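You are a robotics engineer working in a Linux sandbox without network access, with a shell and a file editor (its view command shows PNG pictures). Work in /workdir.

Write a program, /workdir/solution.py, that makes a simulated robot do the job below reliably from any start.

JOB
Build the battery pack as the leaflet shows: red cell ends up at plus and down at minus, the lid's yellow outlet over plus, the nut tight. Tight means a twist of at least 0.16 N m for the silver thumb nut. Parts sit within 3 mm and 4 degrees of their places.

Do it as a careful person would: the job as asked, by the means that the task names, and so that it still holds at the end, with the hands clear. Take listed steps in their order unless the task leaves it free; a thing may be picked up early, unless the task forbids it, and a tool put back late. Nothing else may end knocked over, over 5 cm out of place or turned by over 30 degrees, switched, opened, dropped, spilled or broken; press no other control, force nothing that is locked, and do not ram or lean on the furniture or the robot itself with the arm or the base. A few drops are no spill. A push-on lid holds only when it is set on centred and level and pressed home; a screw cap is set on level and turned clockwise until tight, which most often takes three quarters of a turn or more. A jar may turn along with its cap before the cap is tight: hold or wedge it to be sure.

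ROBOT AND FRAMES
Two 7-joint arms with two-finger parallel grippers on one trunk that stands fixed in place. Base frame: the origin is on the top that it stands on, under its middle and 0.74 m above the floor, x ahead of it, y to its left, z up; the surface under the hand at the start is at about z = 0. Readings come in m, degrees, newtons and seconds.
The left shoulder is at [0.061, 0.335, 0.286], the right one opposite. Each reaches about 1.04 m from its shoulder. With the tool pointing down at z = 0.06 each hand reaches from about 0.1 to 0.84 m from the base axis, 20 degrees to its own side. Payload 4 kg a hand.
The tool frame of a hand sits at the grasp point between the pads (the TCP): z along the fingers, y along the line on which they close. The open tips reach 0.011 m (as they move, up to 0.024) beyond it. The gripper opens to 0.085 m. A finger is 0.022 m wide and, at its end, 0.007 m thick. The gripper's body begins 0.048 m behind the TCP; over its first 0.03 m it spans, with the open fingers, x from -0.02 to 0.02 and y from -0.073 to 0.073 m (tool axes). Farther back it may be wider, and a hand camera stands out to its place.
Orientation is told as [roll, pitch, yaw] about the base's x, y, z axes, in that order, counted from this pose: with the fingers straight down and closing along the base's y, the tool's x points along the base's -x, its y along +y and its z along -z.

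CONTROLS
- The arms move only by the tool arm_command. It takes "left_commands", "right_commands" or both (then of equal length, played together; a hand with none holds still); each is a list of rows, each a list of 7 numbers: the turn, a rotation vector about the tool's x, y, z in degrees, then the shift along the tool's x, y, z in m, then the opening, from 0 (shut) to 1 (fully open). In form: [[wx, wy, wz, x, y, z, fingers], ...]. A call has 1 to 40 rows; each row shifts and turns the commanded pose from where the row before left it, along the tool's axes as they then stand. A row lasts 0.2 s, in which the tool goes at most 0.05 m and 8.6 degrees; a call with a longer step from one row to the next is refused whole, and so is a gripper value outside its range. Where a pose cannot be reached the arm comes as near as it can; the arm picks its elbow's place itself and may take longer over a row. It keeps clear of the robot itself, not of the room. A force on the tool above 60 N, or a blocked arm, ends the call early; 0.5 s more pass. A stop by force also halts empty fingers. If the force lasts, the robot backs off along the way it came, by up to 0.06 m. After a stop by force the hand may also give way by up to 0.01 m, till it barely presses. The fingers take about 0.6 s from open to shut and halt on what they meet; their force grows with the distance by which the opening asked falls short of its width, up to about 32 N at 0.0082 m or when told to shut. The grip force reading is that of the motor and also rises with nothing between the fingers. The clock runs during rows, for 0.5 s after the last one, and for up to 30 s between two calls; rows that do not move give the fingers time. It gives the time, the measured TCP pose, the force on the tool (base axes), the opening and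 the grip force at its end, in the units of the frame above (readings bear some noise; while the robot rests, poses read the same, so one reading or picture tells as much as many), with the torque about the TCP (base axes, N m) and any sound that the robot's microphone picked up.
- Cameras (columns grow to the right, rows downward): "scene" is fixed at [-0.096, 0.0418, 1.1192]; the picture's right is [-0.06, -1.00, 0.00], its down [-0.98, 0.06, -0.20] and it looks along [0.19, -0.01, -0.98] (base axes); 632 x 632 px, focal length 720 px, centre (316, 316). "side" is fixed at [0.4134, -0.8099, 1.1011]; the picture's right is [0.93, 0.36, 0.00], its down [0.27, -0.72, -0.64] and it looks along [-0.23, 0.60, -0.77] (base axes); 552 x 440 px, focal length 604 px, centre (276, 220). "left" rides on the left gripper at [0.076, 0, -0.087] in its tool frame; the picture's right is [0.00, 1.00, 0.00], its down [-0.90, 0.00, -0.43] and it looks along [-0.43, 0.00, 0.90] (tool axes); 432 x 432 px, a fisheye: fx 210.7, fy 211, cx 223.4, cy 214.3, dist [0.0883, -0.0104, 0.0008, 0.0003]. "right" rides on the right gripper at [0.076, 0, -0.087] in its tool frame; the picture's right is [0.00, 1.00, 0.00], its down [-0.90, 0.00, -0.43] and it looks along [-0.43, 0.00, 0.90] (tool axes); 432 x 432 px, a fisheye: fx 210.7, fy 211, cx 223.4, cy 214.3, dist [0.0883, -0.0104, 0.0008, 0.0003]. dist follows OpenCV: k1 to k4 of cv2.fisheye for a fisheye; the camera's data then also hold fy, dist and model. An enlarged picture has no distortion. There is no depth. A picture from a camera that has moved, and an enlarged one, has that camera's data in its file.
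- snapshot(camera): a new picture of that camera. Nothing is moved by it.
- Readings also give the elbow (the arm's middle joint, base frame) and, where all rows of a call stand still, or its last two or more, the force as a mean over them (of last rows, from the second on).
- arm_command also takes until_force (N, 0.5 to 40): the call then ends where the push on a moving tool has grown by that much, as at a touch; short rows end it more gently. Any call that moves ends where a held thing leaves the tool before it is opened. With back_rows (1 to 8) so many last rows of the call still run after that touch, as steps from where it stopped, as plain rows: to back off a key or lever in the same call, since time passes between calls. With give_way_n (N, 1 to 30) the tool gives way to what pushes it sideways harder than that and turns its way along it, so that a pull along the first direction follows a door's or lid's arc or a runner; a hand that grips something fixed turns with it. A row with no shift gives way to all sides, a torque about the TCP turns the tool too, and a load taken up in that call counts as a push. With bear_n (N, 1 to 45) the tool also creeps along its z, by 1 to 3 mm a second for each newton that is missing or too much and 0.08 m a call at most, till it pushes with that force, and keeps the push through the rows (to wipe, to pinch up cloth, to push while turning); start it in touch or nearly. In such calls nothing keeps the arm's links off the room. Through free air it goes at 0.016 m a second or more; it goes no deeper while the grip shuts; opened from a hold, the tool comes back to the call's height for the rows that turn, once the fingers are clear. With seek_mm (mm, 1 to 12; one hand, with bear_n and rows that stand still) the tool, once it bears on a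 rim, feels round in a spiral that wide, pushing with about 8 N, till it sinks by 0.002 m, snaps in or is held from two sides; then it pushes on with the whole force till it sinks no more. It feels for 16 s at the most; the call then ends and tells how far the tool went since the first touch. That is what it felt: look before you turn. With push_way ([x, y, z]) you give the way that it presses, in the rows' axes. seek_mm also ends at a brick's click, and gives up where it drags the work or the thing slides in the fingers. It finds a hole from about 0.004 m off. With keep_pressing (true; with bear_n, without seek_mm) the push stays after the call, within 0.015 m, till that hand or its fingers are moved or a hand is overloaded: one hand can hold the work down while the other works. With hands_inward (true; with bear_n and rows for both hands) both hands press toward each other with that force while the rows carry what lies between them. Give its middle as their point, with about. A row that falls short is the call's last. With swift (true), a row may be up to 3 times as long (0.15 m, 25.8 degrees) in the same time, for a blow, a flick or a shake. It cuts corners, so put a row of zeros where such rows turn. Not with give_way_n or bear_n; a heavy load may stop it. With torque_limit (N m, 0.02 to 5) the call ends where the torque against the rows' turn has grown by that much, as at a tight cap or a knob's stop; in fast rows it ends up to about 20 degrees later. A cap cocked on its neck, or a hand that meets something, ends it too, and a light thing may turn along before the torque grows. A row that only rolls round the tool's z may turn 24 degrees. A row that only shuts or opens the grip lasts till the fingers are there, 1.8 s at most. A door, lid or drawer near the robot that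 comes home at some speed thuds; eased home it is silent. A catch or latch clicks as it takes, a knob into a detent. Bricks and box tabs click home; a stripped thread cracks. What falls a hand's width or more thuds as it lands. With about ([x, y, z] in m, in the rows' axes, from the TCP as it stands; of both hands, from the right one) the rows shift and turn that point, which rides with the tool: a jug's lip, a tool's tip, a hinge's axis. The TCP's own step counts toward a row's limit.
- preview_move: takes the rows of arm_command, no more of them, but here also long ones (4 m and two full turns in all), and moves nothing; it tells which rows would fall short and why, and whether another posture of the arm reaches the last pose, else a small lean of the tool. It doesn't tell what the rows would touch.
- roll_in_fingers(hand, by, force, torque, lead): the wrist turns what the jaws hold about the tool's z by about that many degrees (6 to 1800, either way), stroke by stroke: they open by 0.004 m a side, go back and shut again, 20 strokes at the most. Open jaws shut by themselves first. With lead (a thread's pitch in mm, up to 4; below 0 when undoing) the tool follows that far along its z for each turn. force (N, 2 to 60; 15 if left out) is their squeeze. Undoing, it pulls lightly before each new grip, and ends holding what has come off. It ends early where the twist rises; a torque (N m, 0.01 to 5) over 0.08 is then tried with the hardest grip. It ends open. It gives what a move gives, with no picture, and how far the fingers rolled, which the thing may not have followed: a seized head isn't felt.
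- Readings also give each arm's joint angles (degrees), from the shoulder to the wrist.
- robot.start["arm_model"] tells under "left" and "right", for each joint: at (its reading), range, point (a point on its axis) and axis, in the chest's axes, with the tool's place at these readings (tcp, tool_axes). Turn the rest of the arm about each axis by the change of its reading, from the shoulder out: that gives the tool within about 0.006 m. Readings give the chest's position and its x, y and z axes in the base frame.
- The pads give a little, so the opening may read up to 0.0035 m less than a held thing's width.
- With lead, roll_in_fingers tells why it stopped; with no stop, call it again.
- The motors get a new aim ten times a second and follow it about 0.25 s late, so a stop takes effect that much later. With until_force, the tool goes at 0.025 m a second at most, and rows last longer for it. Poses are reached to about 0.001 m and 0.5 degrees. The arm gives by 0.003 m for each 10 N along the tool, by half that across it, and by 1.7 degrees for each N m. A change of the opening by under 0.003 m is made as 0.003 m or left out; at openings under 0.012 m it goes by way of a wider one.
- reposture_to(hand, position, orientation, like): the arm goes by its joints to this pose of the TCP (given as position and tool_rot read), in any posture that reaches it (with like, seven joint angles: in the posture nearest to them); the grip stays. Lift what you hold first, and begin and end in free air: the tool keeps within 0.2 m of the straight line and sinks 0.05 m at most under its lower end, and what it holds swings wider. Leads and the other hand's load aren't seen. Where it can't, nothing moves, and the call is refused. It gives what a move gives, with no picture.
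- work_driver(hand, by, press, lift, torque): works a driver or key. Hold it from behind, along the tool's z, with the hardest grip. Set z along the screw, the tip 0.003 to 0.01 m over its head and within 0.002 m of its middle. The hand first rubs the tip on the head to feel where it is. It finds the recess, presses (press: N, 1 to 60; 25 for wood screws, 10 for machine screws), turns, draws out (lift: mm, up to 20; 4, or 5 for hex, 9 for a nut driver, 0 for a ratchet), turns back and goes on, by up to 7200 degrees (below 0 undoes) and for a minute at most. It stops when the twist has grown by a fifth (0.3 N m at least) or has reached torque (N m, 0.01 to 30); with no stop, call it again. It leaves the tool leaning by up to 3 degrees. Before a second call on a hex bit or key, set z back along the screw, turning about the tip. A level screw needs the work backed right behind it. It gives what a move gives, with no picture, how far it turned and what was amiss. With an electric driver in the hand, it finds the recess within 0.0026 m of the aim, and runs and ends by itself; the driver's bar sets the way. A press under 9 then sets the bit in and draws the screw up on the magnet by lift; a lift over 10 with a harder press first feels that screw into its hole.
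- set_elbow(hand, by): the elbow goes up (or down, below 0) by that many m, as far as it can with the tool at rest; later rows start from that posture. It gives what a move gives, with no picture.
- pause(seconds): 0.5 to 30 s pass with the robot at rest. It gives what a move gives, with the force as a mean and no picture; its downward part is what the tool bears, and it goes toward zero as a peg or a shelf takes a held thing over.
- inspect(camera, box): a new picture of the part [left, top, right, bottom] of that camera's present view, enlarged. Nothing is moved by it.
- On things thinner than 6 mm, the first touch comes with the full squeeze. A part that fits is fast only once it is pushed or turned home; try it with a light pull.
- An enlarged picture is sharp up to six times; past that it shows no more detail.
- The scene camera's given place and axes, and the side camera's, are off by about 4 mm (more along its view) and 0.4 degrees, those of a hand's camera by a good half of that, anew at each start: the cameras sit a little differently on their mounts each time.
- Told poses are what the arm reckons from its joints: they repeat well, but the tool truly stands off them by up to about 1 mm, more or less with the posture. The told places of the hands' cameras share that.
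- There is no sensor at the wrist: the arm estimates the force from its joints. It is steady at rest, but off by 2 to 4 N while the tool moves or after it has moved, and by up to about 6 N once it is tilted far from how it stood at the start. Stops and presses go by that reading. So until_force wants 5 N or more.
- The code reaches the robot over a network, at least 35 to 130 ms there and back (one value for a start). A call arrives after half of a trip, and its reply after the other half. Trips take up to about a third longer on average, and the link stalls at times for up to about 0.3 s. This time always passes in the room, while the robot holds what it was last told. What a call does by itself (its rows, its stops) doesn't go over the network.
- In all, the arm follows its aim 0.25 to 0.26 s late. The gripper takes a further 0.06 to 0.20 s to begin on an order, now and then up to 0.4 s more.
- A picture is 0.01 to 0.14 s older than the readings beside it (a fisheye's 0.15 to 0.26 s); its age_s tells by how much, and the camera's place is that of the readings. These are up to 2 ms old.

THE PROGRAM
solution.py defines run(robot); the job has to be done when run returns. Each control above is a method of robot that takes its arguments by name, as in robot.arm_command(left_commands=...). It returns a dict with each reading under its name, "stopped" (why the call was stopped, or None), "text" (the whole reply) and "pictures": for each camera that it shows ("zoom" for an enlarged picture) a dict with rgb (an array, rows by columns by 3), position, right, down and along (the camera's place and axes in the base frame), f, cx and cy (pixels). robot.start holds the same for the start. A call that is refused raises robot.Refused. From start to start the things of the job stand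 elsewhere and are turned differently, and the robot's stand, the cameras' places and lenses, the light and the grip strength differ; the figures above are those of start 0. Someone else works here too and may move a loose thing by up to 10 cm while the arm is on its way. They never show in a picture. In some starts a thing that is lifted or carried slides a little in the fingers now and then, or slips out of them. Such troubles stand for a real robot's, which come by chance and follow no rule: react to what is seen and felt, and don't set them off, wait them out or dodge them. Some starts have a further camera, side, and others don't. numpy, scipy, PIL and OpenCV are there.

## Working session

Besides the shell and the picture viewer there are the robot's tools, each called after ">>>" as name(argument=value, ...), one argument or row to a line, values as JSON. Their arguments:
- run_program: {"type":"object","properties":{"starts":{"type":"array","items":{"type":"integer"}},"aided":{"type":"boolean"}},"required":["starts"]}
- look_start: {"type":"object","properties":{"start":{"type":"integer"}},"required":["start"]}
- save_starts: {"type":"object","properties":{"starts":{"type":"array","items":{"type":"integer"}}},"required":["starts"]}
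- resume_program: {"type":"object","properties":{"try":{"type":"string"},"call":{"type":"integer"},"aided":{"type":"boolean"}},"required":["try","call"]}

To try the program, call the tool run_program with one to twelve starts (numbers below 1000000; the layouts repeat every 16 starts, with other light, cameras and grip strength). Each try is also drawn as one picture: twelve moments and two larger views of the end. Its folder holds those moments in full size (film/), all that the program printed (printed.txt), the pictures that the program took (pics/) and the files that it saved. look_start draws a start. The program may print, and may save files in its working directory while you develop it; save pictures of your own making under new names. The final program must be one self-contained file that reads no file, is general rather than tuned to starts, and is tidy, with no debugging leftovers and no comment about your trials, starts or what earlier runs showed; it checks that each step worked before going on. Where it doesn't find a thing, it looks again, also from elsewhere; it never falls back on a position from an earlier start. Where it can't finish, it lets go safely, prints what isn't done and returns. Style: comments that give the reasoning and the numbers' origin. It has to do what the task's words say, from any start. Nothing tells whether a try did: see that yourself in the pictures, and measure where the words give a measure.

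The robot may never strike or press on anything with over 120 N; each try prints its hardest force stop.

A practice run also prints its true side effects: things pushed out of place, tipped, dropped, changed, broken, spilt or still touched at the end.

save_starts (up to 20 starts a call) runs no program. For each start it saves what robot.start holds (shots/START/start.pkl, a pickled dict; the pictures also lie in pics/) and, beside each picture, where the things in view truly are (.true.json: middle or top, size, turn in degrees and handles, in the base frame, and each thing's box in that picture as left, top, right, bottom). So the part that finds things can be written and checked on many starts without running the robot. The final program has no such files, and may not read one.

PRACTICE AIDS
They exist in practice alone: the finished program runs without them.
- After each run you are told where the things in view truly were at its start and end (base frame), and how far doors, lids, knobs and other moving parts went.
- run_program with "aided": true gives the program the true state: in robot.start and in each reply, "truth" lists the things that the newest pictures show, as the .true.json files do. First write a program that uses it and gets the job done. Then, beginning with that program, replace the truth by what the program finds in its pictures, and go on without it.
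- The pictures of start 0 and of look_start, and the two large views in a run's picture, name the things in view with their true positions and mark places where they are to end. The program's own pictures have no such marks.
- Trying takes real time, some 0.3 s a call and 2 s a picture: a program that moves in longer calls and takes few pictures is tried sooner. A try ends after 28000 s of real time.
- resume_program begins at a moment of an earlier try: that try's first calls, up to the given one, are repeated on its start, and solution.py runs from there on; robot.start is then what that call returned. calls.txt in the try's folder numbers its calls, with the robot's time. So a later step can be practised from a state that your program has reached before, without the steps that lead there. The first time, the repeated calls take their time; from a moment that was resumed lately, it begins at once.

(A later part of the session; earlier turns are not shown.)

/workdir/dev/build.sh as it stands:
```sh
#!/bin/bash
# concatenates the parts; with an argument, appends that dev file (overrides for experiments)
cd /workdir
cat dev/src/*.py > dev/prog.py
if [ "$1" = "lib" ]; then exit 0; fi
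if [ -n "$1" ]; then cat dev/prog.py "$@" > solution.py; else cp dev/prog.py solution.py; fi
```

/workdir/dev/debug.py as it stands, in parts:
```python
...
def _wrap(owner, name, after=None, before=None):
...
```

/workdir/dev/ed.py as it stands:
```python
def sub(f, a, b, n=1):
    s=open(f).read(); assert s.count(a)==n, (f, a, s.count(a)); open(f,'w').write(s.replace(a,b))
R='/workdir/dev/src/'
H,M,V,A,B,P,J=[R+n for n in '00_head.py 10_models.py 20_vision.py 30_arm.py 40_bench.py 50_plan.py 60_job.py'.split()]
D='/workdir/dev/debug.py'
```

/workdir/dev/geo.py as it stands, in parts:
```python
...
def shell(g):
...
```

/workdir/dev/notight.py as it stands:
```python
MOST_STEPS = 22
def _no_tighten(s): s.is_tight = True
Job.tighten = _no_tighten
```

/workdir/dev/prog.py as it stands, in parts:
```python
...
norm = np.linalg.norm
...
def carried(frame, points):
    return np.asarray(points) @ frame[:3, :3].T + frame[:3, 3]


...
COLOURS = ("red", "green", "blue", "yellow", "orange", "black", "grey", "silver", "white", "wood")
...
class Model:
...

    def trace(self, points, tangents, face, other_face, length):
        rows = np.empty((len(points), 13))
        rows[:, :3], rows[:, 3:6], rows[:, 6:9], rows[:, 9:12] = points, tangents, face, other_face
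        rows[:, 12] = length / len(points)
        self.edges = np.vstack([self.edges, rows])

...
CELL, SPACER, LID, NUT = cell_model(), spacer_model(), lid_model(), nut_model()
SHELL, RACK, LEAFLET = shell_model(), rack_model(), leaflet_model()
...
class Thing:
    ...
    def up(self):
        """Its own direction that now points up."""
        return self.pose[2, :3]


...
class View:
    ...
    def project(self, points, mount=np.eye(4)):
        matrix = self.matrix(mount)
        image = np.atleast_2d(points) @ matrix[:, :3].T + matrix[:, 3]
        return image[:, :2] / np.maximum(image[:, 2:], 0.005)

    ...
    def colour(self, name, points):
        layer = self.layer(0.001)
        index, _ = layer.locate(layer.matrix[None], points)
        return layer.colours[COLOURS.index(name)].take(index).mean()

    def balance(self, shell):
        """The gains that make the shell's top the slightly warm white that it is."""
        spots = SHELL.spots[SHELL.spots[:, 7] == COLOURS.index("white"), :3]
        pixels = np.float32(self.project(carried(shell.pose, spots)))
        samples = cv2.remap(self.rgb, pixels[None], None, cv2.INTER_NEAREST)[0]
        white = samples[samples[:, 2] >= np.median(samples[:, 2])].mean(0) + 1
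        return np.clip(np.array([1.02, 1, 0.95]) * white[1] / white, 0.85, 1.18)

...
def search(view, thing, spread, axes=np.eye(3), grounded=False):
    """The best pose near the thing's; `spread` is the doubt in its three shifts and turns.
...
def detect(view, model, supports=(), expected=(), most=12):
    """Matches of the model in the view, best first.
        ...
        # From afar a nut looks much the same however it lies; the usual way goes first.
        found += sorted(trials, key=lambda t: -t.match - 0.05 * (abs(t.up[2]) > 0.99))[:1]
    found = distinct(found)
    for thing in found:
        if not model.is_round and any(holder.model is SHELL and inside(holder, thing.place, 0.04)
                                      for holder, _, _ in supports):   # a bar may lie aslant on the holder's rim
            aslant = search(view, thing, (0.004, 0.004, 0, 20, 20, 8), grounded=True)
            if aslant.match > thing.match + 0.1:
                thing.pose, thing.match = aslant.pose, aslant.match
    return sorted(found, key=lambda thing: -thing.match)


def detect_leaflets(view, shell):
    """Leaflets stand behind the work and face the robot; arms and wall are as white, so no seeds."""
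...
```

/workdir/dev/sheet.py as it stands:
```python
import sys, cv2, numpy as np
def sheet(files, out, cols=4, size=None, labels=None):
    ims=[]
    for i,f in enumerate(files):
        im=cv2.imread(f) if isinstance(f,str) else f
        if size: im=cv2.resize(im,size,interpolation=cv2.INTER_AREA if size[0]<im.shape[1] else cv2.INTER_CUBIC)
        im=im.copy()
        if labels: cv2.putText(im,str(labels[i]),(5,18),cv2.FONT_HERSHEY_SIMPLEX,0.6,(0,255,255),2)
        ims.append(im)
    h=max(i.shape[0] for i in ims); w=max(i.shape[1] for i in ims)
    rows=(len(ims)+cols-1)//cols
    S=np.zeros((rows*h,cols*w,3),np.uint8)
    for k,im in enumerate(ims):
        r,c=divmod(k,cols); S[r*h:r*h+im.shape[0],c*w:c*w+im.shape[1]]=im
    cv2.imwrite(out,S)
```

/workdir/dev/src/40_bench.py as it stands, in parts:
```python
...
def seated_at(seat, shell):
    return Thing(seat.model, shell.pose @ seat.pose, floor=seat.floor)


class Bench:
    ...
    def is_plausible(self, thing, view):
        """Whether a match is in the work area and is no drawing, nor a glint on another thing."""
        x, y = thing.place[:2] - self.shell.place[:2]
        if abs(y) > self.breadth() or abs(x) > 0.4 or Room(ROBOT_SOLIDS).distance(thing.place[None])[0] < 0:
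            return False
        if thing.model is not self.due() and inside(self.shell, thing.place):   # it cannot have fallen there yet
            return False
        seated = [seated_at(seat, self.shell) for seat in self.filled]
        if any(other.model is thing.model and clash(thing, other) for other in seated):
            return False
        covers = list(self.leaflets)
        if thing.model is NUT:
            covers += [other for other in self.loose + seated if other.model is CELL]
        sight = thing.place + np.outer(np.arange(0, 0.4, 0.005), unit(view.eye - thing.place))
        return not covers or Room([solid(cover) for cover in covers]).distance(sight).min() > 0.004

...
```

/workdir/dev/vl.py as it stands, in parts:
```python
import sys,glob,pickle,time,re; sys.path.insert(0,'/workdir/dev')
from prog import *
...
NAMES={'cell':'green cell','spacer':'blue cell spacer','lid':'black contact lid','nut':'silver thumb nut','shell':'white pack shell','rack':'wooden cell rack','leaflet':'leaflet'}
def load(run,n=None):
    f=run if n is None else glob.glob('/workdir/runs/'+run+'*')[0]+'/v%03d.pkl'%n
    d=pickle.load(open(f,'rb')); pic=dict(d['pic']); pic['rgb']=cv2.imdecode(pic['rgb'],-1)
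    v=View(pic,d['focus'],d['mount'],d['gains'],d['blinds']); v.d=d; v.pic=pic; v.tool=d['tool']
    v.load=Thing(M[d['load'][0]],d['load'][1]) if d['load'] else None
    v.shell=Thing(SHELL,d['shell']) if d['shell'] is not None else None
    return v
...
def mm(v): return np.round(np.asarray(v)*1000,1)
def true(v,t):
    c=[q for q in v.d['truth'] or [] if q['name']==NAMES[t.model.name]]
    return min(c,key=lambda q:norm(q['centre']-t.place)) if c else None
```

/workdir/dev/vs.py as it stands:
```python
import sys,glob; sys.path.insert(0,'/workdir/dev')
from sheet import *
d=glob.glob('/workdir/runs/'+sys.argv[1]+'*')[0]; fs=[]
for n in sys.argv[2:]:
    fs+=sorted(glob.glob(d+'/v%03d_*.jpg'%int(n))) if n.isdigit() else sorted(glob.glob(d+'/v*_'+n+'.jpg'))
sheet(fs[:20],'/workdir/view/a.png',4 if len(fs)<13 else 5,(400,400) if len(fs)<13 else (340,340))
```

```bash
cd /workdir; for m in lid cell spacer nut; do echo $m; grep -h "refined .* $m m" runs/03[4-9]*/log.txt runs/04*/log.txt 2>/dev/null | sed -E 's/.* m(0\.[0-9]+|1\.00).*/\1/' | sort -n | awk '{a[NR]=$1} END{print NR, a[1],a[2],a[3],a[4],a[5],a[6],a[int(NR/10)],a[int(NR/4)],a[int(NR/2)]}'; done; grep "refined .* lid m0.5" runs/03[4-9]*/log.txt runs/04*/log.txt | cut -c1-200; grep -c "no lid is where" runs/04[6-9]*/log.txt | grep -v ':0'
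```

```text
lid
100 0.50 0.54 0.55 0.56 0.56 0.57 0.58 0.65 0.68
cell
309 0.45 0.47 0.50 0.51 0.51 0.51 0.56 0.72 0.79
spacer
64 0.62 0.68 0.87 0.92 0.92 0.92 0.92 0.93 0.95
nut
108 0.69 0.70 0.72 0.73 0.73 0.74 0.77 0.88 0.93
runs/038_start114/log.txt:[418.7 c236 r178]  refined v45 lid m0.57 [ 396.7 -216.6    6.9] up[0. 0. 1.] b173.0 | true [0.396, -0.216, 0.011] tilt 0 yaw -7.0
runs/043_start42/log.txt:[316.7 c184 r123]  refined v35 lid m0.56 [353.1 -31.7   7.1] up[0. 0. 1.] b-166.3 | true [0.352, -0.03, 0.011] tilt 0 yaw 14.0
runs/046_start1/log.txt:[546.4 c296 r274]  refined v49 lid m0.57 [ 394.3 -138.7    7. ] up[0. 0. 1.] b140.6 | true [0.393, -0.139, 0.011] tilt 0 yaw -40.0
runs/046_start10/log.txt:[603.8 c334 r313]  refined v58 lid m0.59 [352.3 -31.3   7. ] up[0. 0. 1.] b-165.7 | true [0.353, -0.031, 0.011] tilt 0 yaw 14.0
runs/046_start12/log.txt:[684.8 c380 r331]  refined v63 lid m0.58 [ 354.  -219.9    7. ] up[0. 0. 1.] b92.3 | true [0.354, -0.22, 0.011] tilt 0 yaw -88.0
runs/046_start12/log.txt:[730.1 c408 r353]  refined v67 lid m0.57 [ 307.3 -207.8    7.1] up[0. 0. 1.] b55.3 | true [0.308, -0.208, 0.011] tilt 0 yaw -125.0
runs/046_start14/log.txt:[2799.1 c1411 r1416]  refined v390 lid m0.50 [130.6  82.2  14. ] up[ 0. -1.  0.] b89.8 | true [0.234, -0.631, 0.017] tilt 32 yaw -98.0
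runs/046_start6/log.txt:[465.2 c277 r245]  refined v47 lid m0.56 [ 325.  -710.2   11.5] up[ 0.08  0.   -1.  ] b136.1 | true [0.325, -0.71, 0.008] tilt 175 yaw -44.0
runs/046_start8/log.txt:[554.4 c331 r287]  refined v52 lid m0.58 [ 217.5 -770.5    7. ] up[0. 0. 1.] b150.1 | true [0.217, -0.771, 0.011] tilt 0 yaw -30.0
runs/049_start12/log.txt:[1803.4 c868 r854]  refined v168 lid m0.57 [ 354.1 -219.9    7. ] up[0. 0. 1.] b92.3 | true [0.354, -0.22, 0.011] tilt 0 yaw -88.0
runs/049_start12/log.txt:[1848.0 c896 r869]  refined v172 lid m0.55 [ 308.4 -208.6    7. ] up[0. 0. 1.] b55.5 | true [0.308, -0.209, 0.011] tilt 0 yaw -125.0
runs/049_start17/log.txt:[874.4 c473 r433]  refined v80 lid m0.54 [ 425.  -206.3   11.5] up[ 0.08  0.   -1.  ] b164.9 | true [0.426, -0.207, 0.008] tilt 175 yaw -15.0
runs/046_start14/log.txt:12
runs/048_start41/log.txt:1
runs/048_start57/log.txt:1
```

```bash
cd /workdir; python3 dev/vs.py 049_start12 168 172; grep -B8 -A3 "no lid is where" runs/048_start41/log.txt | cut -c1-200
```

```text
[248.2 c156 r115]   stop: row 6 (right hand): the force 's line, as far alon [0.2497, -0.4312, 0.082] F [0.0, 0.2, 2.2] T [-0.12, 0.01, 0.15] w 0.0281
[251.3 c156 r115]  set_in True off [ 0.  -0.1 -0.1]
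[258.5 c162 r118]  seat v31 spacer h=1.5 m0.58 | true [0.249, -0.43, 0.062] tilt 0 yaw -90.0
[258.5 c162 r118] STEP filled [0, 1, 2, 3, 4] loose n0.91(171,-343,10) l0.60(272,-173,14) l0.55(353,-559,7)
[265.3 c166 r123]  note v32 l0.71(268,-206,14) complete
[269.8 c169 r126]  note v33 l0.57(267,-202,14) n0.95(171,-344,10) complete
[277.9 c172 r129]  note v34  complete
[288.1 c175 r133]  note v35  complete
[288.1 c175 r133] SETBACK no lid is where one seemed to be
[294.8 c179 r136]  seat v36 lid h=None m0.04 | true [0.354, -0.559, 0.011] tilt 0 yaw -116.0
[303.7 c183 r141]  note v37 l0.73(348,-557,7) complete
[303.7 c183 r141] STEP filled [0, 1, 2, 3, 4] loose n0.95(171,-344,10) l0.73(348,-557,7)
```

View /workdir/view/a.png

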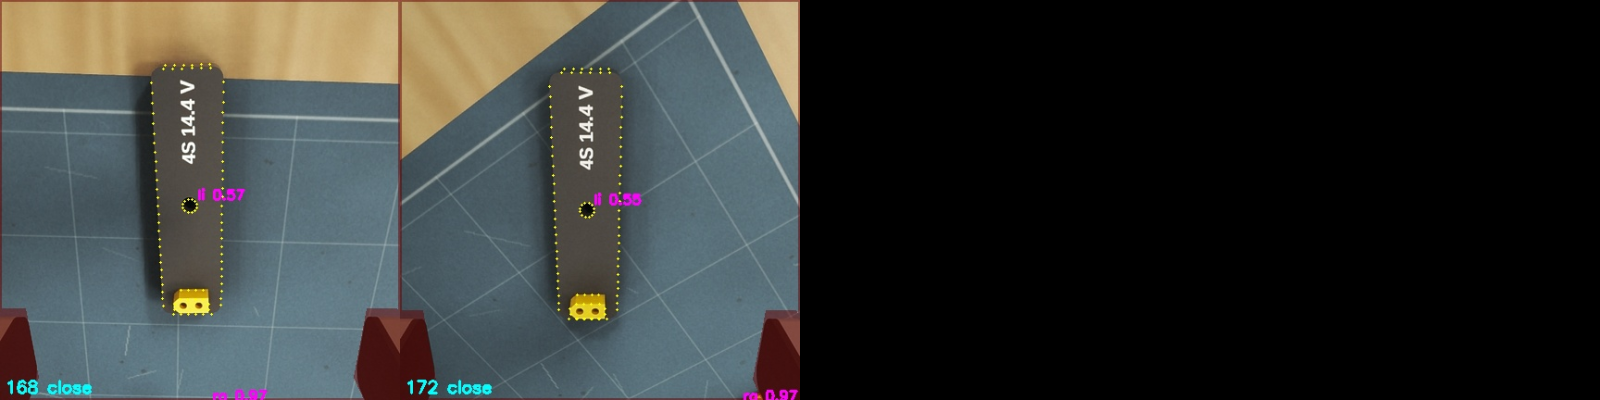

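```bash
cd /workdir; python3 dev/vs.py 048_start41 32 33 34 35; grep -h -B7 "no lid is where" runs/048_start57/log.txt | cut -c1-200
```

```text
[410.5 c249 r184]  set_in True off [-0.3 -0.3  0.1]
[417.6 c255 r186]  seat v49 spacer h=1.0 m0.62 | true [0.249, -0.43, 0.062] tilt 0 yaw -90.0
[417.6 c255 r186] STEP filled [0, 1, 2, 3, 4] loose l0.64(225,-12,14) l0.38(189,-455,14) l0.54(353,-555,7) n0.90(170,-340,10)
[425.0 c259 r190]  note v50 l0.62(264,-20,13) complete
[428.6 c262 r192]  note v51  complete
[436.2 c265 r195]  note v52  complete
[446.4 c268 r198]  note v53  complete
[446.4 c268 r198] SETBACK no lid is where one seemed to be
```

View /workdir/view/a.png

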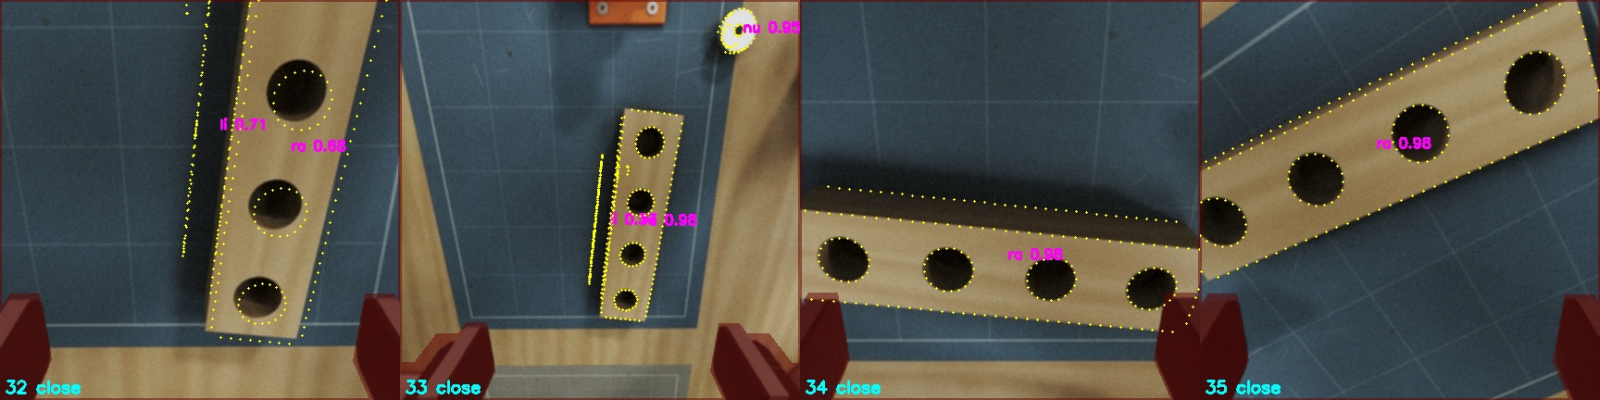

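```bash
cd /workdir; dev/build.sh lib; cat > dev/r25.py <<'E'
import sys; sys.path.insert(0,'/workdir/dev')
from vl import *
import os
Y_=LID.spots[LID.spots[:,7]==COLOURS.index('yellow'),:3]
print(len(Y_))
jobs=[]
for log in sorted(glob.glob('/workdir/runs/0[34]*/log.txt')):
    if log.split('/')[3]<'035': continue
    for l in open(log):
        m=re.search(r'note v(\d+) (.*)',l)
        if m:
            for q in re.finditer(r'l(0\.\d+)\((-?\d+),(-?\d+),(1[34])\)',m.group(2)):
                jobs.append((os.path.dirname(log),int(m.group(1)),np.array([int(q.group(i)) for i in (2,3,4)])/1000))
print(len(jobs))
out=[]
for d,n,p in jobs[int(sys.argv[1])::2]:
    try: v=load(d+'/v%03d.pkl'%n)
    except Exception as e: continue
    f=[t for t in detect(v,LID,expected=[p],most=0) if abs(t.up[1])>.7 and t.match>.45]
    for t in f[:1]:
        q=true(v,t); ok=q is not None and norm(np.array(q['centre'])-t.place)<.025
        print('TRUE ' if ok else 'false' if v.d['truth'] is not None else '?', d[-12:],n,v.d['camera'],'m%.2f'%t.match,'y%.2f'%v.colour('yellow',carried(t.pose,Y_)), q['tilt'] if ok else '',flush=True)
E
python3 dev/r25.py 0 > /tmp/a0 & python3 dev/r25.py 1 > /tmp/a1; wait; head -2 /tmp/a0; cat /tmp/a0 /tmp/a1 | grep TRUE | sort -k6; cat /tmp/a0 /tmp/a1 | grep -v TRUE | sort -k6 | tail -12; cat /tmp/a0 /tmp/a1 | wc -l
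```

```text
11
108
TRUE  /046_start10 62 left m0.64 y0.27 90
TRUE  /046_start10 61 scene m0.66 y0.64 90
false s/045_start9 37 scene m0.53 y0.00 
false s/045_start9 44 scene m0.53 y0.00 
false s/045_start9 51 scene m0.52 y0.00 
false s/046_start3 6 scene m0.52 y0.00 
false s/046_start6 16 right m0.63 y0.00 
false s/046_start8 19 right m0.49 y0.00 
false s/046_start9 23 right m0.60 y0.00 
false s/048_start9 23 right m0.61 y0.00 
false s/049_start3 28 right m0.50 y0.00 
false s/049_start3 6 scene m0.53 y0.00 
false s/049_start9 28 right m0.61 y0.00 
false s/049_start9 36 scene m0.53 y0.00 
112
```

```bash
cd /workdir; python3 - <<'E'
import sys; sys.path.insert(0,'/workdir/dev')
from ed import *
sub(M,'''    def trace(self, points,''','''    def painted(self, colour):
        return self.spots[self.spots[:, 7] == COLOURS.index(colour), :3]

    def trace(self, points,''')
sub(V,'''        spots = SHELL.spots[SHELL.spots[:, 7] == COLOURS.index("white"), :3]
        pixels = np.float32(self.project(carried(shell.pose, spots)))
''','''        pixels = np.float32(self.project(carried(shell.pose, SHELL.painted("white"))))
''')
sub(B,'''        seated = [seated_at(seat, self.shell) for seat in self.filled]
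        if any(other''','''        if thing.model is LID and abs(thing.up[1]) > 0.7:   # on its side, only its outlet tells it from a shadow
            if view.colour("yellow", carried(thing.pose, LID.painted("yellow"))) < 0.08:
                return False
        seated = [seated_at(seat, self.shell) for seat in self.filled]
        if any(other''')
sub(B,"is no drawing, nor a glint on another thing","is no drawing or shadow, nor a glint on another thing")
E
dev/build.sh lib; cat > dev/r26.py <<'E'
import sys; sys.path.insert(0,'/workdir/dev')
from vl import *
import os
for log in sorted(glob.glob('/workdir/runs/0[34]*/log.txt')):
    if log.split('/')[3]<'035': continue
    for l in open(log):
        m=re.search(r'note v(\d+) (.*)',l)
        if m:
            for q in re.finditer(r'l(0\.\d+)\((-?\d+),(-?\d+),(\d+)\)',m.group(2)):
                if q.group(4) in ('13','14'): continue
                p=np.array([int(q.group(i)) for i in (2,3,4)])/1000
                d=pickle.load(open(os.path.dirname(log)+'/v%03d.pkl'%int(m.group(1)),'rb'))
                if d['truth'] is None: continue
                c=[t for t in d['truth'] if t['name']==NAMES['lid']]
                ok=bool(c) and norm(c[0]['centre']-p)<.03
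                print('TRUE' if ok else 'false',d['camera'],q.group(1),q.group(4),log[14:-8],m.group(1))
E
python3 dev/r26.py > /tmp/a; grep false /tmp/a | sort -k3 | tail -30; for c in scene side left right; do grep "TRUE $c" /tmp/a | awk '{print $3}' | sort -n | awk -v c=$c '{a[NR]=$1} END{print c, NR, a[1],a[2],a[3],a[int(NR/20)],a[int(NR/10)],a[int(NR/4)],a[int(NR/2)]}'; done
```

```text
false scene 0.67 7 046_start1 5
false scene 0.68 6 044_start3 5
false scene 0.68 6 045_start3 5
false scene 0.68 6 046_start3 5
false scene 0.68 6 049_start3 5
false scene 0.69 6 044_start3 12
false scene 0.69 6 044_start9 12
false scene 0.69 6 046_start9 5
false scene 0.69 6 049_start3 14
false scene 0.69 6 049_start9 14
false scene 0.69 7 045_start9 17
false scene 0.70 6 044_start9 5
false scene 0.70 6 045_start9 5
false scene 0.70 6 048_start9 5
false scene 0.70 6 049_start9 5
false right 0.71 44 046_start14 306
false scene 0.71 6 046_start9 14
false scene 0.71 6 049_start24 18
false scene 0.71 7 049_start17 18
false scene 0.71 7 049_start17 22
false scene 0.71 7 049_start17 5
false right 0.72 44 046_start14 345
false scene 0.72 6 049_start24 14
false side 0.72 7 048_start57 8
false scene 0.73 7 048_start41 5
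false scene 0.74 6 046_start10 5
false scene 0.74 6 046_start10 6
false scene 0.78 6 038_start105 5
false side 0.80 7 038_start105 7
false side 0.80 7 048_start41 7
scene 214 0.53 0.54 0.56 0.66 0.66 0.69 0.70
side 23 0.60 0.61 0.61 0.60 0.61 0.61 0.79
left 68 0.54 0.55 0.56 0.56 0.57 0.64 0.67
right 127 0.50 0.50 0.51 0.51 0.52 0.63 0.68
```

```bash
cd /workdir; grep false /tmp/a | grep -E 'left|right' | awk '$4!=44' | sort -k3 | tail -20; echo; grep TRUE /tmp/a | awk '$3<0.58' | awk '{print $2,$3,$4,$5}' | sort | uniq -c | sort -k5 | head -50
```

```text
false right 0.51 43 046_start14 160
false right 0.53 56 046_start14 75
false right 0.54 56 046_start14 370
false right 0.56 56 038_start114 23
false right 0.61 56 038_start114 28
false right 0.62 56 046_start14 326
false right 0.62 56 046_start14 329
false right 0.64 43 046_start14 305
false right 0.65 43 046_start14 344
false right 0.65 56 046_start14 367
false left 0.66 7 044_start3 13

      1 left 0.57 7 038_start114
      1 left 0.56 7 043_start42
      1 scene 0.54 6 044_start9
      3 scene 0.56 6 044_start9
      1 right 0.51 7 045_start9
      1 right 0.55 7 045_start9
      1 right 0.57 7 045_start9
      1 left 0.57 7 046_start1
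      1 left 0.57 7 046_start12
      1 right 0.56 7 046_start14
      1 scene 0.53 6 046_start14
      1 right 0.56 11 046_start6
      1 right 0.55 7 048_start41
      1 left 0.55 7 049_start12
      1 left 0.57 7 049_start12
      1 right 0.50 7 049_start12
      1 right 0.53 7 049_start12
      3 right 0.51 7 049_start12
      5 right 0.52 7 049_start12
      1 left 0.54 11 049_start17
      1 right 0.52 11 049_start17
      1 right 0.50 7 049_start9
```

```bash
cd /workdir; python3 - <<'E'
import sys; sys.path.insert(0,'/workdir/dev')
from ed import *
sub(B,'''        if thing.model is LID and abs(thing.up[1]) > 0.7:   # on its side, only its outlet tells it from a shadow
            if view.colour("yellow", carried(thing.pose, LID.painted("yellow"))) < 0.08:
                return False
''','')
sub(B,"is no drawing or shadow, nor a glint on another thing","is no drawing, nor a glint on another thing")
sub(V,'''                thing.pose, thing.match = aslant.pose, aslant.match
''','''                thing.pose, thing.match = aslant.pose, aslant.match
        if model is LID:   # but for its outlet, which may be underneath, it looks much like a shadow
            has_outlet = view.colour("yellow", carried(thing.pose, LID.painted("yellow"))) > 0.08
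            thing.match *= 1.2 if has_outlet else 1 if min(thing.up[0], thing.up[2]) < -0.7 else 0.6
''')
E
dev/build.sh lib; cat > dev/r27.py <<'E'
import sys; sys.path.insert(0,'/workdir/dev')
from vl import *
import os
jobs=[]
for log in sorted(glob.glob('/workdir/runs/04[689]*/log.txt')):
    k=0
    for l in open(log):
        m=re.search(r'note v(\d+) (.*)',l)
        if m and re.search(r'l0\.\d+\(',m.group(2)):
            k+=1
            if k<14: jobs.append((os.path.dirname(log),int(m.group(1))))
for d,n in jobs[int(sys.argv[1])::2]:
    v=load(d+'/v%03d.pkl'%n)
    c=[t for t in v.d['truth'] or [] if t['name']==NAMES['lid']]
    for t in detect(v,LID,most=8):
        if t.match<.4: continue
        ok=bool(c) and norm(c[0]['centre']-t.place)<.03
        print('TRUE' if ok else 'false' if c or v.d['camera'] in ('left','right') else 'unk',v.d['camera'],'%.2f'%t.match,np.round(t.up,1),mm(t.place).round(),'y%.2f'%v.colour('yellow',carried(t.pose,LID.painted('yellow'))),d[14:],n,flush=True)
E
python3 dev/r27.py 0 > /tmp/a0 & python3 dev/r27.py 1 > /tmp/a1; wait; cat /tmp/a0 /tmp/a1 > /tmp/a; grep -c TRUE /tmp/a; grep TRUE /tmp/a | sort -k3 | head -12; grep false /tmp/a | sort -k3 | tail -25
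```

```text
151
TRUE scene 0.43 [0. 1. 0.] [ 352. -553.   14.] y0.43 049_start9 36
TRUE right 0.52 [ 0.1  0.  -1. ] [ 426. -207.   12.] y0.00 049_start17 79
TRUE left 0.54 [ 0.1  0.  -1. ] [ 426. -206.   12.] y0.00 049_start17 80
TRUE right 0.56 [ 0.1  0.  -1. ] [ 325. -711.   12.] y0.00 046_start6 47
TRUE scene 0.58 [ 0.1  0.  -1. ] [ 326. -706.   12.] y0.00 046_start6 46
TRUE scene 0.58 [0. 0. 1.] [ 238. -630.    7.] y0.95 046_start14 56
TRUE right 0.61 [0. 0. 1.] [ 352. -219.    7.] y0.48 049_start12 38
TRUE right 0.63 [ 0.1  0.  -1. ] [ 366. -667.   12.] y0.00 046_start8 46
TRUE right 0.63 [0. 0. 1.] [ 351. -220.    7.] y0.50 049_start12 34
TRUE right 0.63 [0. 0. 1.] [ 351. -220.    7.] y0.52 049_start12 57
TRUE scene 0.64 [0. 0. 1.] [ 234. -631.    7.] y0.94 046_start14 49
TRUE right 0.66 [0. 0. 1.] [ 353. -559.    7.] y0.55 048_start41 28
false scene 0.56 [0. 1. 0.] [609. -79.  14.] y0.49 049_start12 27
false scene 0.56 [0. 1. 0.] [609. -80.  14.] y0.21 049_start12 5
false scene 0.57 [0. 0. 1.] [ 580. -674.    7.] y0.43 046_start8 34
false scene 0.57 [0. 0. 1.] [ 580. -674.    7.] y0.47 046_start8 45
false scene 0.57 [0. 1. 0.] [ 498. -568.   14.] y0.58 046_start3 32
false scene 0.57 [0. 1. 0.] [ 499. -568.   14.] y0.59 046_start3 37
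false scene 0.57 [0. 1. 0.] [ 499. -568.   14.] y0.59 046_start3 42
false scene 0.58 [0. 0. 1.] [ 459. -710.    7.] y0.49 048_start46 5
false scene 0.58 [0. 0. 1.] [ 580. -673.    7.] y0.47 046_start8 26
false scene 0.58 [0. 0. 1.] [ 580. -674.    7.] y0.48 046_start8 5
false scene 0.58 [0. 1. 0.] [ 499. -568.   14.] y0.58 046_start3 47
false scene 0.58 [0. 1. 0.] [ 499. -568.   14.] y0.61 046_start3 15
false scene 0.58 [0. 1. 0.] [580. -44.  14.] y0.63 049_start17 41
false scene 0.58 [0. 1. 0.] [580. -45.  14.] y0.70 049_start17 38
false scene 0.58 [0. 1. 0.] [580. -46.  14.] y0.87 049_start17 68
false scene 0.58 [0. 1. 0.] [581. -44.  14.] y0.61 049_start17 51
false scene 0.59 [0. 0. 1.] [ 546. -122.    7.] y0.35 049_start18 26
false scene 0.59 [0. 0. 1.] [ 546. -122.    7.] y0.41 049_start18 42
false scene 0.59 [0. 0. 1.] [ 546. -122.    7.] y0.41 049_start18 50
false scene 0.59 [0. 1. 0.] [581. -44.  14.] y0.61 049_start17 60
false scene 0.60 [0. 0. 1.] [ 546. -122.    7.] y0.41 049_start18 5
false scene 0.60 [0. 0. 1.] [ 578. -688.    7.] y0.49 049_start24 46
false scene 0.61 [0. 0. 1.] [ 578. -687.    7.] y0.39 049_start24 5
false scene 0.61 [0. 0. 1.] [ 578. -687.    7.] y0.39 049_start24 54
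false scene 0.61 [0. 0. 1.] [ 578. -688.    7.] y0.50 049_start24 34
```

```bash
cd /workdir; grep false /tmp/a | python3 -c "
import sys,re
for l in sys.stdin:
    x=float(re.findall(r'\[([^\]]*)\]',l)[1].split()[0])
    if x<440: print(l.strip())" | sort -k3 | tail -12; for c in scene side left right; do grep "TRUE $c" /tmp/a | awk '{print $3}' | sort -n | awk -v c=$c '{a[NR]=$1} END{print c, NR, a[1],a[2],a[3],a[int(NR/10)],a[int(NR/4)],a[int(NR/2)]}'; done;  grep -E 'note v36' runs/049_start9/log.txt | cut -c1-200
```

```text
false right 0.43 [ 0. -1.  0.] [ 268. -207.   14.] y0.00 048_start41 32
scene 90 0.43 0.58 0.58 0.79 0.83 0.84
side 4 0.73 0.73 0.86  0.73 0.73
left 16 0.54 0.68 0.68 0.54 0.69 0.76
right 41 0.52 0.56 0.61 0.63 0.70 0.81
[391.9 c206 r219]  note v36 s0.60(267,-603,5) l0.53(276,-175,14) n0.96(174,-343,10) 
```

```bash
cd /workdir; python3 - <<'E'
import pickle,glob
n=0;no=[]
for f in glob.glob('shots/*/start.pkl')+glob.glob('runs/*/start0.pkl'):
    d=pickle.load(open(f,'rb')); n+=1
    if 'side' not in d['pictures']: no.append(f)
print(n,no)
E
ls shots | sort -n | tr '\n' ' '
```

```text
130 []
0 1 2 3 4 5 6 7 8 9 10 11 12 13 14 15 16 17 18 19 20 22 23 24 25 26 27 28 29 30 31 32 34 35 36 37 38 39 40 41 42 43 44 45 46 48 50 52 53 54 55 56 59 60 61 62 105 121 137 153 169 185 201 217 
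```

```bash
cd /workdir; cat > dev/x_noside.py <<'E'
def _noside(r, s, robot): s.cameras = s.cameras[:1]
_wrap(Rig, '__init__', _noside)
E
dev/build.sh dev/debug.py dev/x_noside.py dev/notight.py
```

```text
(no output)
```

>>> run_program(
  starts=[1,3,9,10,15,6,8,13,11,7],
  aided=true,
)

```text
start 1: the program ran to its end; ended at 405 s after 234 calls; force stops 0; side effects: none; picture: runs/050_start1/film.png
truly, at the start (base frame, m): 
truly, at the end (base frame, m): green cell middle [0.299, 0.003, 0.043], turned 142.0 degrees; green cell middle [0.299, 0.038, 0.043], turned -32.0 degrees; green cell middle [0.299, 0.062, 0.043], turned -125.0 degrees; green cell middle [0.299, -0.022, 0.043], turned 9.0 degrees; blue cell spacer middle [0.299, 0.02, 0.062], turned -90.0 degrees; black contact lid middle [0.299, 0.02, 0.083], turned -90.0 degrees; silver thumb nut middle [0.299, 0.02, 0.099], turned -136.0 degrees; wound stator middle [0.279, 0.53, 0.016], turned -90.0 degrees; leaflet middle [0.587, 0.64, 0.133], turned -90.0 degrees; red motor bell middle [0.279, 0.85, 0.024], turned -70.0 degrees
The pack is built and the nut is tight.

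start 3: the program ran to its end; ended at 423 s after 248 calls; force stops 0; side effects: none; picture: runs/050_start3/film.png
truly, at the start (base frame, m): 
truly, at the end (base frame, m): green cell middle [0.199, -0.598, 0.043], turned 179.0 degrees; green cell middle [0.199, -0.563, 0.043], turned -31.0 degrees; green cell middle [0.199, -0.538, 0.043], turned -152.0 degrees; green cell middle [0.199, -0.622, 0.043], turned 18.0 degrees; blue cell spacer middle [0.199, -0.58, 0.062], turned -90.0 degrees; black contact lid middle [0.199, -0.58, 0.083], turned -90.0 degrees; silver thumb nut middle [0.199, -0.58, 0.099], turned 116.0 degrees; leaflet middle [0.488, 0.04, 0.133], turned -90.0 degrees; wound stator middle [0.179, -0.07, 0.016], turned -90.0 degrees; ball bearing middle [0.274, 0.36, 0.024], turned -90.0 degrees; spring clamp middle [0.481, 0.589, 0.013], turned 125.0 degrees; gold shaft nut middle [0.274, 0.31, 0.028], turned 90.0 degrees; wooden cell rack middle [0.234, -0.343, 0.015], turned -99.0 degrees; bearing peg board middle [0.274, 0.31, 0.013], turned -90.0 degrees
The pack is built and the nut is tight.

start 9: the program ran to its end; ended at 493 s after 282 calls; force stops 0; side effects: none; picture: runs/050_start9/film.png
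truly, at the start (base frame, m): 
truly, at the end (base frame, m): green cell middle [0.249, -0.447, 0.043], turned -125.0 degrees; green cell middle [0.249, -0.412, 0.043], turned -35.0 degrees; green cell middle [0.249, -0.388, 0.043], turned -36.0 degrees; green cell middle [0.249, -0.472, 0.043], turned -30.0 degrees; blue cell spacer middle [0.249, -0.43, 0.062], turned -90.0 degrees; black contact lid middle [0.249, -0.43, 0.083], turned -90.0 degrees; silver thumb nut middle [0.249, -0.43, 0.099], turned -45.0 degrees; ball bearing middle [0.324, 0.51, 0.024], turned -90.0 degrees; gold shaft nut middle [0.324, 0.46, 0.028], turned 90.0 degrees; wooden cell rack middle [0.238, -0.202, 0.015], turned -96.0 degrees; bearing peg board middle [0.324, 0.46, 0.013], turned -90.0 degrees; ball bearing middle [0.324, 0.41, 0.024], turned -90.0 degrees; red motor bell middle [0.229, 0.4, 0.024], turned -70.0 degrees; wound stator middle [0.229, 0.08, 0.016], turned -90.0 degrees
The pack is built and the nut is tight.

start 10: the program ran to its end; ended at 453 s after 254 calls; force stops 0; side effects: none; picture: runs/050_start10/film.png
truly, at the start (base frame, m): 
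truly, at the end (base frame, m): green cell middle [0.25, 0.013, 0.043], turned 4.0 degrees; green cell middle [0.25, -0.012, 0.043], turned 68.0 degrees; green cell middle [0.249, -0.047, 0.043], turned -140.0 degrees; green cell middle [0.249, -0.071, 0.043], turned 84.0 degrees; blue cell spacer middle [0.249, -0.029, 0.062], turned -90.0 degrees; black contact lid middle [0.249, -0.03, 0.083], turned -90.0 degrees; silver thumb nut middle [0.249, -0.03, 0.099], turned -158.0 degrees; wound stator middle [0.229, 0.48, 0.016], turned -90.0 degrees; leaflet middle [0.537, 0.59, 0.133], turned -90.0 degrees; ball bearing middle [0.324, 0.81, 0.024], turned -90.0 degrees; red motor bell middle [0.229, 0.8, 0.024], turned -70.0 degrees; gold shaft nut middle [0.324, 0.86, 0.028], turned 90.0 degrees
The pack is built and the nut is tight.

start 15: the program ran to its end; ended at 408 s after 233 calls; force stops 0; side effects: none; picture: runs/050_start15/film.png
truly, at the start (base frame, m): 
truly, at the end (base frame, m): green cell middle [0.299, 0.003, 0.043], turned 144.0 degrees; green cell middle [0.299, -0.022, 0.043], turned -19.0 degrees; green cell middle [0.299, 0.062, 0.043], turned 162.0 degrees; green cell middle [0.299, 0.038, 0.043], turned 60.0 degrees; blue cell spacer middle [0.299, 0.02, 0.062], turned -90.0 degrees; black contact lid middle [0.299, 0.02, 0.083], turned -90.0 degrees; silver thumb nut middle [0.299, 0.02, 0.099], turned -157.0 degrees; wound stator middle [0.279, 0.53, 0.016], turned -90.0 degrees; leaflet middle [0.588, 0.64, 0.133], turned -90.0 degrees; red motor bell middle [0.279, 0.85, 0.024], turned -70.0 degrees
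The pack is built and the nut is tight.

start 6: the program ran to its end; ended at 414 s after 248 calls; force stops 0; side effects: none; picture: runs/050_start6/film.png
truly, at the start (base frame, m): green cell middle [0.366, -0.44, 0.041], turned 105.0 degrees; green cell middle [0.354, -0.395, 0.041], turned 105.0 degrees; green cell middle [0.37, -0.335, 0.035], turned -103.0 degrees; green cell middle [0.39, -0.528, 0.041], turned 105.0 degrees; blue cell spacer middle [0.338, -0.658, 0.006], turned -119.0 degrees; black contact lid middle [0.41, -0.834, 0.011], turned -44.0 degrees; silver thumb nut middle [0.223, -0.387, 0.008], turned -2.0 degrees; leaflet middle [0.538, 0.09, 0.133], turned -90.0 degrees; wound stator middle [0.229, -0.02, 0.016], turned -90.0 degrees; white pack shell middle [0.249, -0.53, 0.049], turned -90.0 degrees; ball bearing middle [0.324, 0.31, 0.024], turned -90.0 degrees; red motor bell middle [0.229, 0.3, 0.024], turned -70.0 degrees; wooden cell rack middle [0.372, -0.462, 0.015], turned -75.0 degrees; gold shaft nut middle [0.324, 0.36, 0.028], turned 90.0 degrees
truly, at the end (base frame, m): green cell middle [0.249, -0.488, 0.043], turned 55.0 degrees; green cell middle [0.249, -0.513, 0.043], turned 68.0 degrees; green cell middle [0.249, -0.548, 0.043], turned 134.0 degrees; green cell middle [0.249, -0.572, 0.043], turned 18.0 degrees; blue cell spacer middle [0.249, -0.53, 0.062], turned -90.0 degrees; black contact lid middle [0.249, -0.53, 0.083], turned -90.0 degrees; silver thumb nut middle [0.249, -0.53, 0.099], turned -95.0 degrees; wound stator middle [0.229, -0.02, 0.016], turned -90.0 degrees; ball bearing middle [0.324, 0.41, 0.024], turned -90.0 degrees; gold shaft nut middle [0.324, 0.36, 0.028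], turned 90.0 degrees; bearing peg board middle [0.324, 0.36, 0.013], turned -90.0 degrees; leaflet middle [0.538, 0.09, 0.133], turned -90.0 degrees; ball bearing middle [0.324, 0.31, 0.024], turned -90.0 degrees; spring clamp middle [0.531, 0.639, 0.013], turned 125.0 degrees; red motor bell middle [0.229, 0.3, 0.024], turned -70.0 degrees
The pack is built and the nut is tight.

start 8: the program ran to its end; ended at 415 s after 245 calls; force stops 0; side effects: none; picture: runs/050_start8/film.png
truly, at the start (base frame, m): green cell middle [0.471, -0.35, 0.035], turned -18.0 degrees; green cell middle [0.334, -0.261, 0.041], turned 90.0 degrees; green cell middle [0.426, -0.4, 0.035], turned 128.0 degrees; green cell middle [0.334, -0.399, 0.041], turned 90.0 degrees; blue cell spacer middle [0.231, -0.709, 0.006], turned -74.0 degrees; black contact lid middle [0.413, -0.727, 0.011], turned -149.0 degrees; silver thumb nut middle [0.249, -0.337, 0.008], turned 29.0 degrees; leaflet middle [0.611, -0.564, 0.133], turned -90.0 degrees; leaflet middle [0.588, 0.09, 0.133], turned -90.0 degrees; white pack shell middle [0.299, -0.53, 0.049], turned -90.0 degrees; wound stator middle [0.279, -0.02, 0.016], turned -90.0 degrees; wooden cell rack middle [0.334, -0.33, 0.015], turned -90.0 degrees
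truly, at the end (base frame, m): green cell middle [0.299, -0.488, 0.043], turned -109.0 degrees; green cell middle [0.299, -0.572, 0.043], turned 14.0 degrees; green cell middle [0.299, -0.548, 0.043], turned 36.0 degrees; green cell middle [0.299, -0.513, 0.043], turned 7.0 degrees; blue cell spacer middle [0.299, -0.53, 0.062], turned -90.0 degrees; black contact lid middle [0.299, -0.53, 0.083], turned -90.0 degrees; silver thumb nut middle [0.299, -0.53, 0.099], turned -98.0 degrees; wound stator middle [0.279, -0.02, 0.016], turned -90.0 degrees; ball bearing middle [0.374, 0.41, 0.024], turned -90.0 degrees; gold shaft nut middle [0.374, 0.36, 0.028], turned 90.0 degrees; bearing peg board middle [0.374, 0.36, 0.013], turned -90.0 degrees; wooden cell rack middle [0.334, -0.33, 0.015], turned -90.0 degrees; ball bearing middle [0.374, 0.31, 0.024], turned -90.0 degrees; red motor bell middle [0.279, 0.3, 0.024], turned -70.0 degrees; leaflet middle [0.588, 0.09, 0.133], turned -90.0 degrees
The pack is built and the nut is tight.

start 13: the program ran to its end; ended at 595 s after 345 calls; force stops 0; side effects: none; picture: runs/050_start13/film.png
truly, at the start (base frame, m): green cell middle [0.144, 0.108, 0.035], turned -31.0 degrees; green cell middle [0.325, 0.18, 0.041], turned 99.0 degrees; green cell middle [0.34, 0.089, 0.041], turned 99.0 degrees; green cell middle [0.347, 0.044, 0.041], turned 99.0 degrees; blue cell spacer middle [0.166, -0.164, 0.006], turned -101.0 degrees; black contact lid middle [0.413, -0.225, 0.011], turned -68.0 degrees; silver thumb nut middle [0.23, 0.072, 0.008], turned -132.0 degrees; leaflet middle [0.618, -0.164, 0.133], turned -95.0 degrees; wooden cell rack middle [0.336, 0.112, 0.015], turned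 -81.0 degrees; white pack shell middle [0.299, -0.08, 0.049], turned -90.0 degrees; wound stator middle [0.279, 0.43, 0.016], turned -90.0 degrees
truly, at the end (base frame, m): green cell middle [0.299, -0.098, 0.043], turned 95.0 degrees; green cell middle [0.299, -0.123, 0.043], turned 54.0 degrees; green cell middle [0.299, -0.039, 0.043], turned 124.0 degrees; green cell middle [0.299, -0.063, 0.043], turned 116.0 degrees; blue cell spacer middle [0.299, -0.08, 0.062], turned -90.0 degrees; black contact lid middle [0.299, -0.081, 0.083], turned -90.0 degrees; silver thumb nut middle [0.299, -0.08, 0.099], turned 144.0 degrees; wound stator middle [0.279, 0.43, 0.016], turned -90.0 degrees; red motor bell middle [0.279, 0.75, 0.024], turned -70.0 degrees; ball bearing middle [0.374, 0.76, 0.024], turned -90.0 degrees; leaflet middle [0.588, 0.54, 0.133], turned -90.0 degrees; gold shaft nut middle [0.374, 0.81, 0.028], turned 90.0 degrees; bearing peg board middle [0.374, 0.81, 0.013], turned -90.0 degrees
Setback: the cell slipped out of the fingers
Setback: the right arm found no way to its goal
Setback: the right arm found no way to its goal
The pack is built and the nut is tight.

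start 11: the program ran to its end; ended at 526 s after 292 calls; force stops 0; side effects: none; picture: runs/050_start11/film.png
truly, at the start (base frame, m): green cell middle [0.313, 0.113, 0.035], turned 171.0 degrees; green cell middle [0.394, 0.216, 0.041], turned 93.0 degrees; green cell middle [0.172, -0.027, 0.035], turned -66.0 degrees; green cell middle [0.402, 0.078, 0.041], turned 93.0 degrees; blue cell spacer middle [0.168, -0.15, 0.006], turned -101.0 degrees; black contact lid middle [0.41, -0.164, 0.011], turned -155.0 degrees; silver thumb nut middle [0.111, 0.006, 0.008], turned 87.0 degrees; wooden cell rack middle [0.398, 0.147, 0.015], turned -87.0 degrees; leaflet middle [0.608, -0.011, 0.133], turned -85.0 degrees; white pack shell middle [0.299, -0.08, 0.049], turned -90.0 degrees
truly, at the end (base frame, m): green cell middle [0.299, -0.038, 0.043], turned -159.0 degrees; green cell middle [0.299, -0.062, 0.043], turned 165.0 degrees; green cell middle [0.299, -0.098, 0.043], turned -53.0 degrees; green cell middle [0.299, -0.122, 0.043], turned 158.0 degrees; blue cell spacer middle [0.299, -0.08, 0.062], turned -90.0 degrees; black contact lid middle [0.299, -0.08, 0.083], turned -90.0 degrees; silver thumb nut middle [0.299, -0.08, 0.099], turned -48.0 degrees; wound stator middle [0.279, 0.43, 0.016], turned -90.0 degrees; red motor bell middle [0.279, 0.75, 0.024], turned -70.0 degrees; ball bearing middle [0.374, 0.76, 0.024], turned -90.0 degrees; leaflet middle [0.587, 0.54, 0.133], turned -90.0 degrees; gold shaft nut middle [0.374, 0.81, 0.028], turned 90.0 degrees; bearing peg board middle [0.374, 0.81, 0.013], turned -90.0 degrees
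Setback: the lid is no longer where it was
The pack is built and the nut is tight.

start 7: the program ran to its end; ended at 412 s after 235 calls; force stops 0; side effects: none; picture: runs/050_start7/film.png
truly, at the start (base frame, m): green cell middle [0.19, 0.181, 0.035], turned 146.0 degrees; green cell middle [0.416, 0.288, 0.041], turned 64.0 degrees; green cell middle [0.376, 0.206, 0.041], turned 64.0 degrees; green cell middle [0.355, 0.164, 0.041], turned 64.0 degrees; blue cell spacer middle [0.21, -0.113, 0.006], turned -84.0 degrees; black contact lid middle [0.37, -0.142, 0.011], turned -9.0 degrees; silver thumb nut middle [0.211, 0.05, 0.008], turned 2.0 degrees; leaflet middle [0.575, -0.047, 0.133], turned -90.0 degrees; wooden cell rack middle [0.386, 0.226, 0.015], turned -116.0 degrees; white pack shell middle [0.299, 0.02, 0.049], turned -90.0 degrees; leaflet middle [0.587, 0.64, 0.133], turned -90.0 degrees; wound stator middle [0.279, 0.53, 0.016], turned -90.0 degrees
truly, at the end (base frame, m): green cell middle [0.299, 0.062, 0.043], turned 104.0 degrees; green cell middle [0.3, -0.023, 0.043], turned 9.0 degrees; green cell middle [0.299, 0.002, 0.043], turned -62.0 degrees; green cell middle [0.299, 0.037, 0.043], turned 23.0 degrees; blue cell spacer middle [0.299, 0.02, 0.062], turned -90.0 degrees; black contact lid middle [0.299, 0.02, 0.083], turned -90.0 degrees; silver thumb nut middle [0.299, 0.02, 0.099], turned -74.0 degrees; wound stator middle [0.279, 0.53, 0.016], turned -90.0 degrees; leaflet middle [0.587, 0.64, 0.133], turned -90.0 degrees; red motor bell middle [0.279, 0.85, 0.024], turned -70.0 degrees
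The pack is built and the nut is tight.
```

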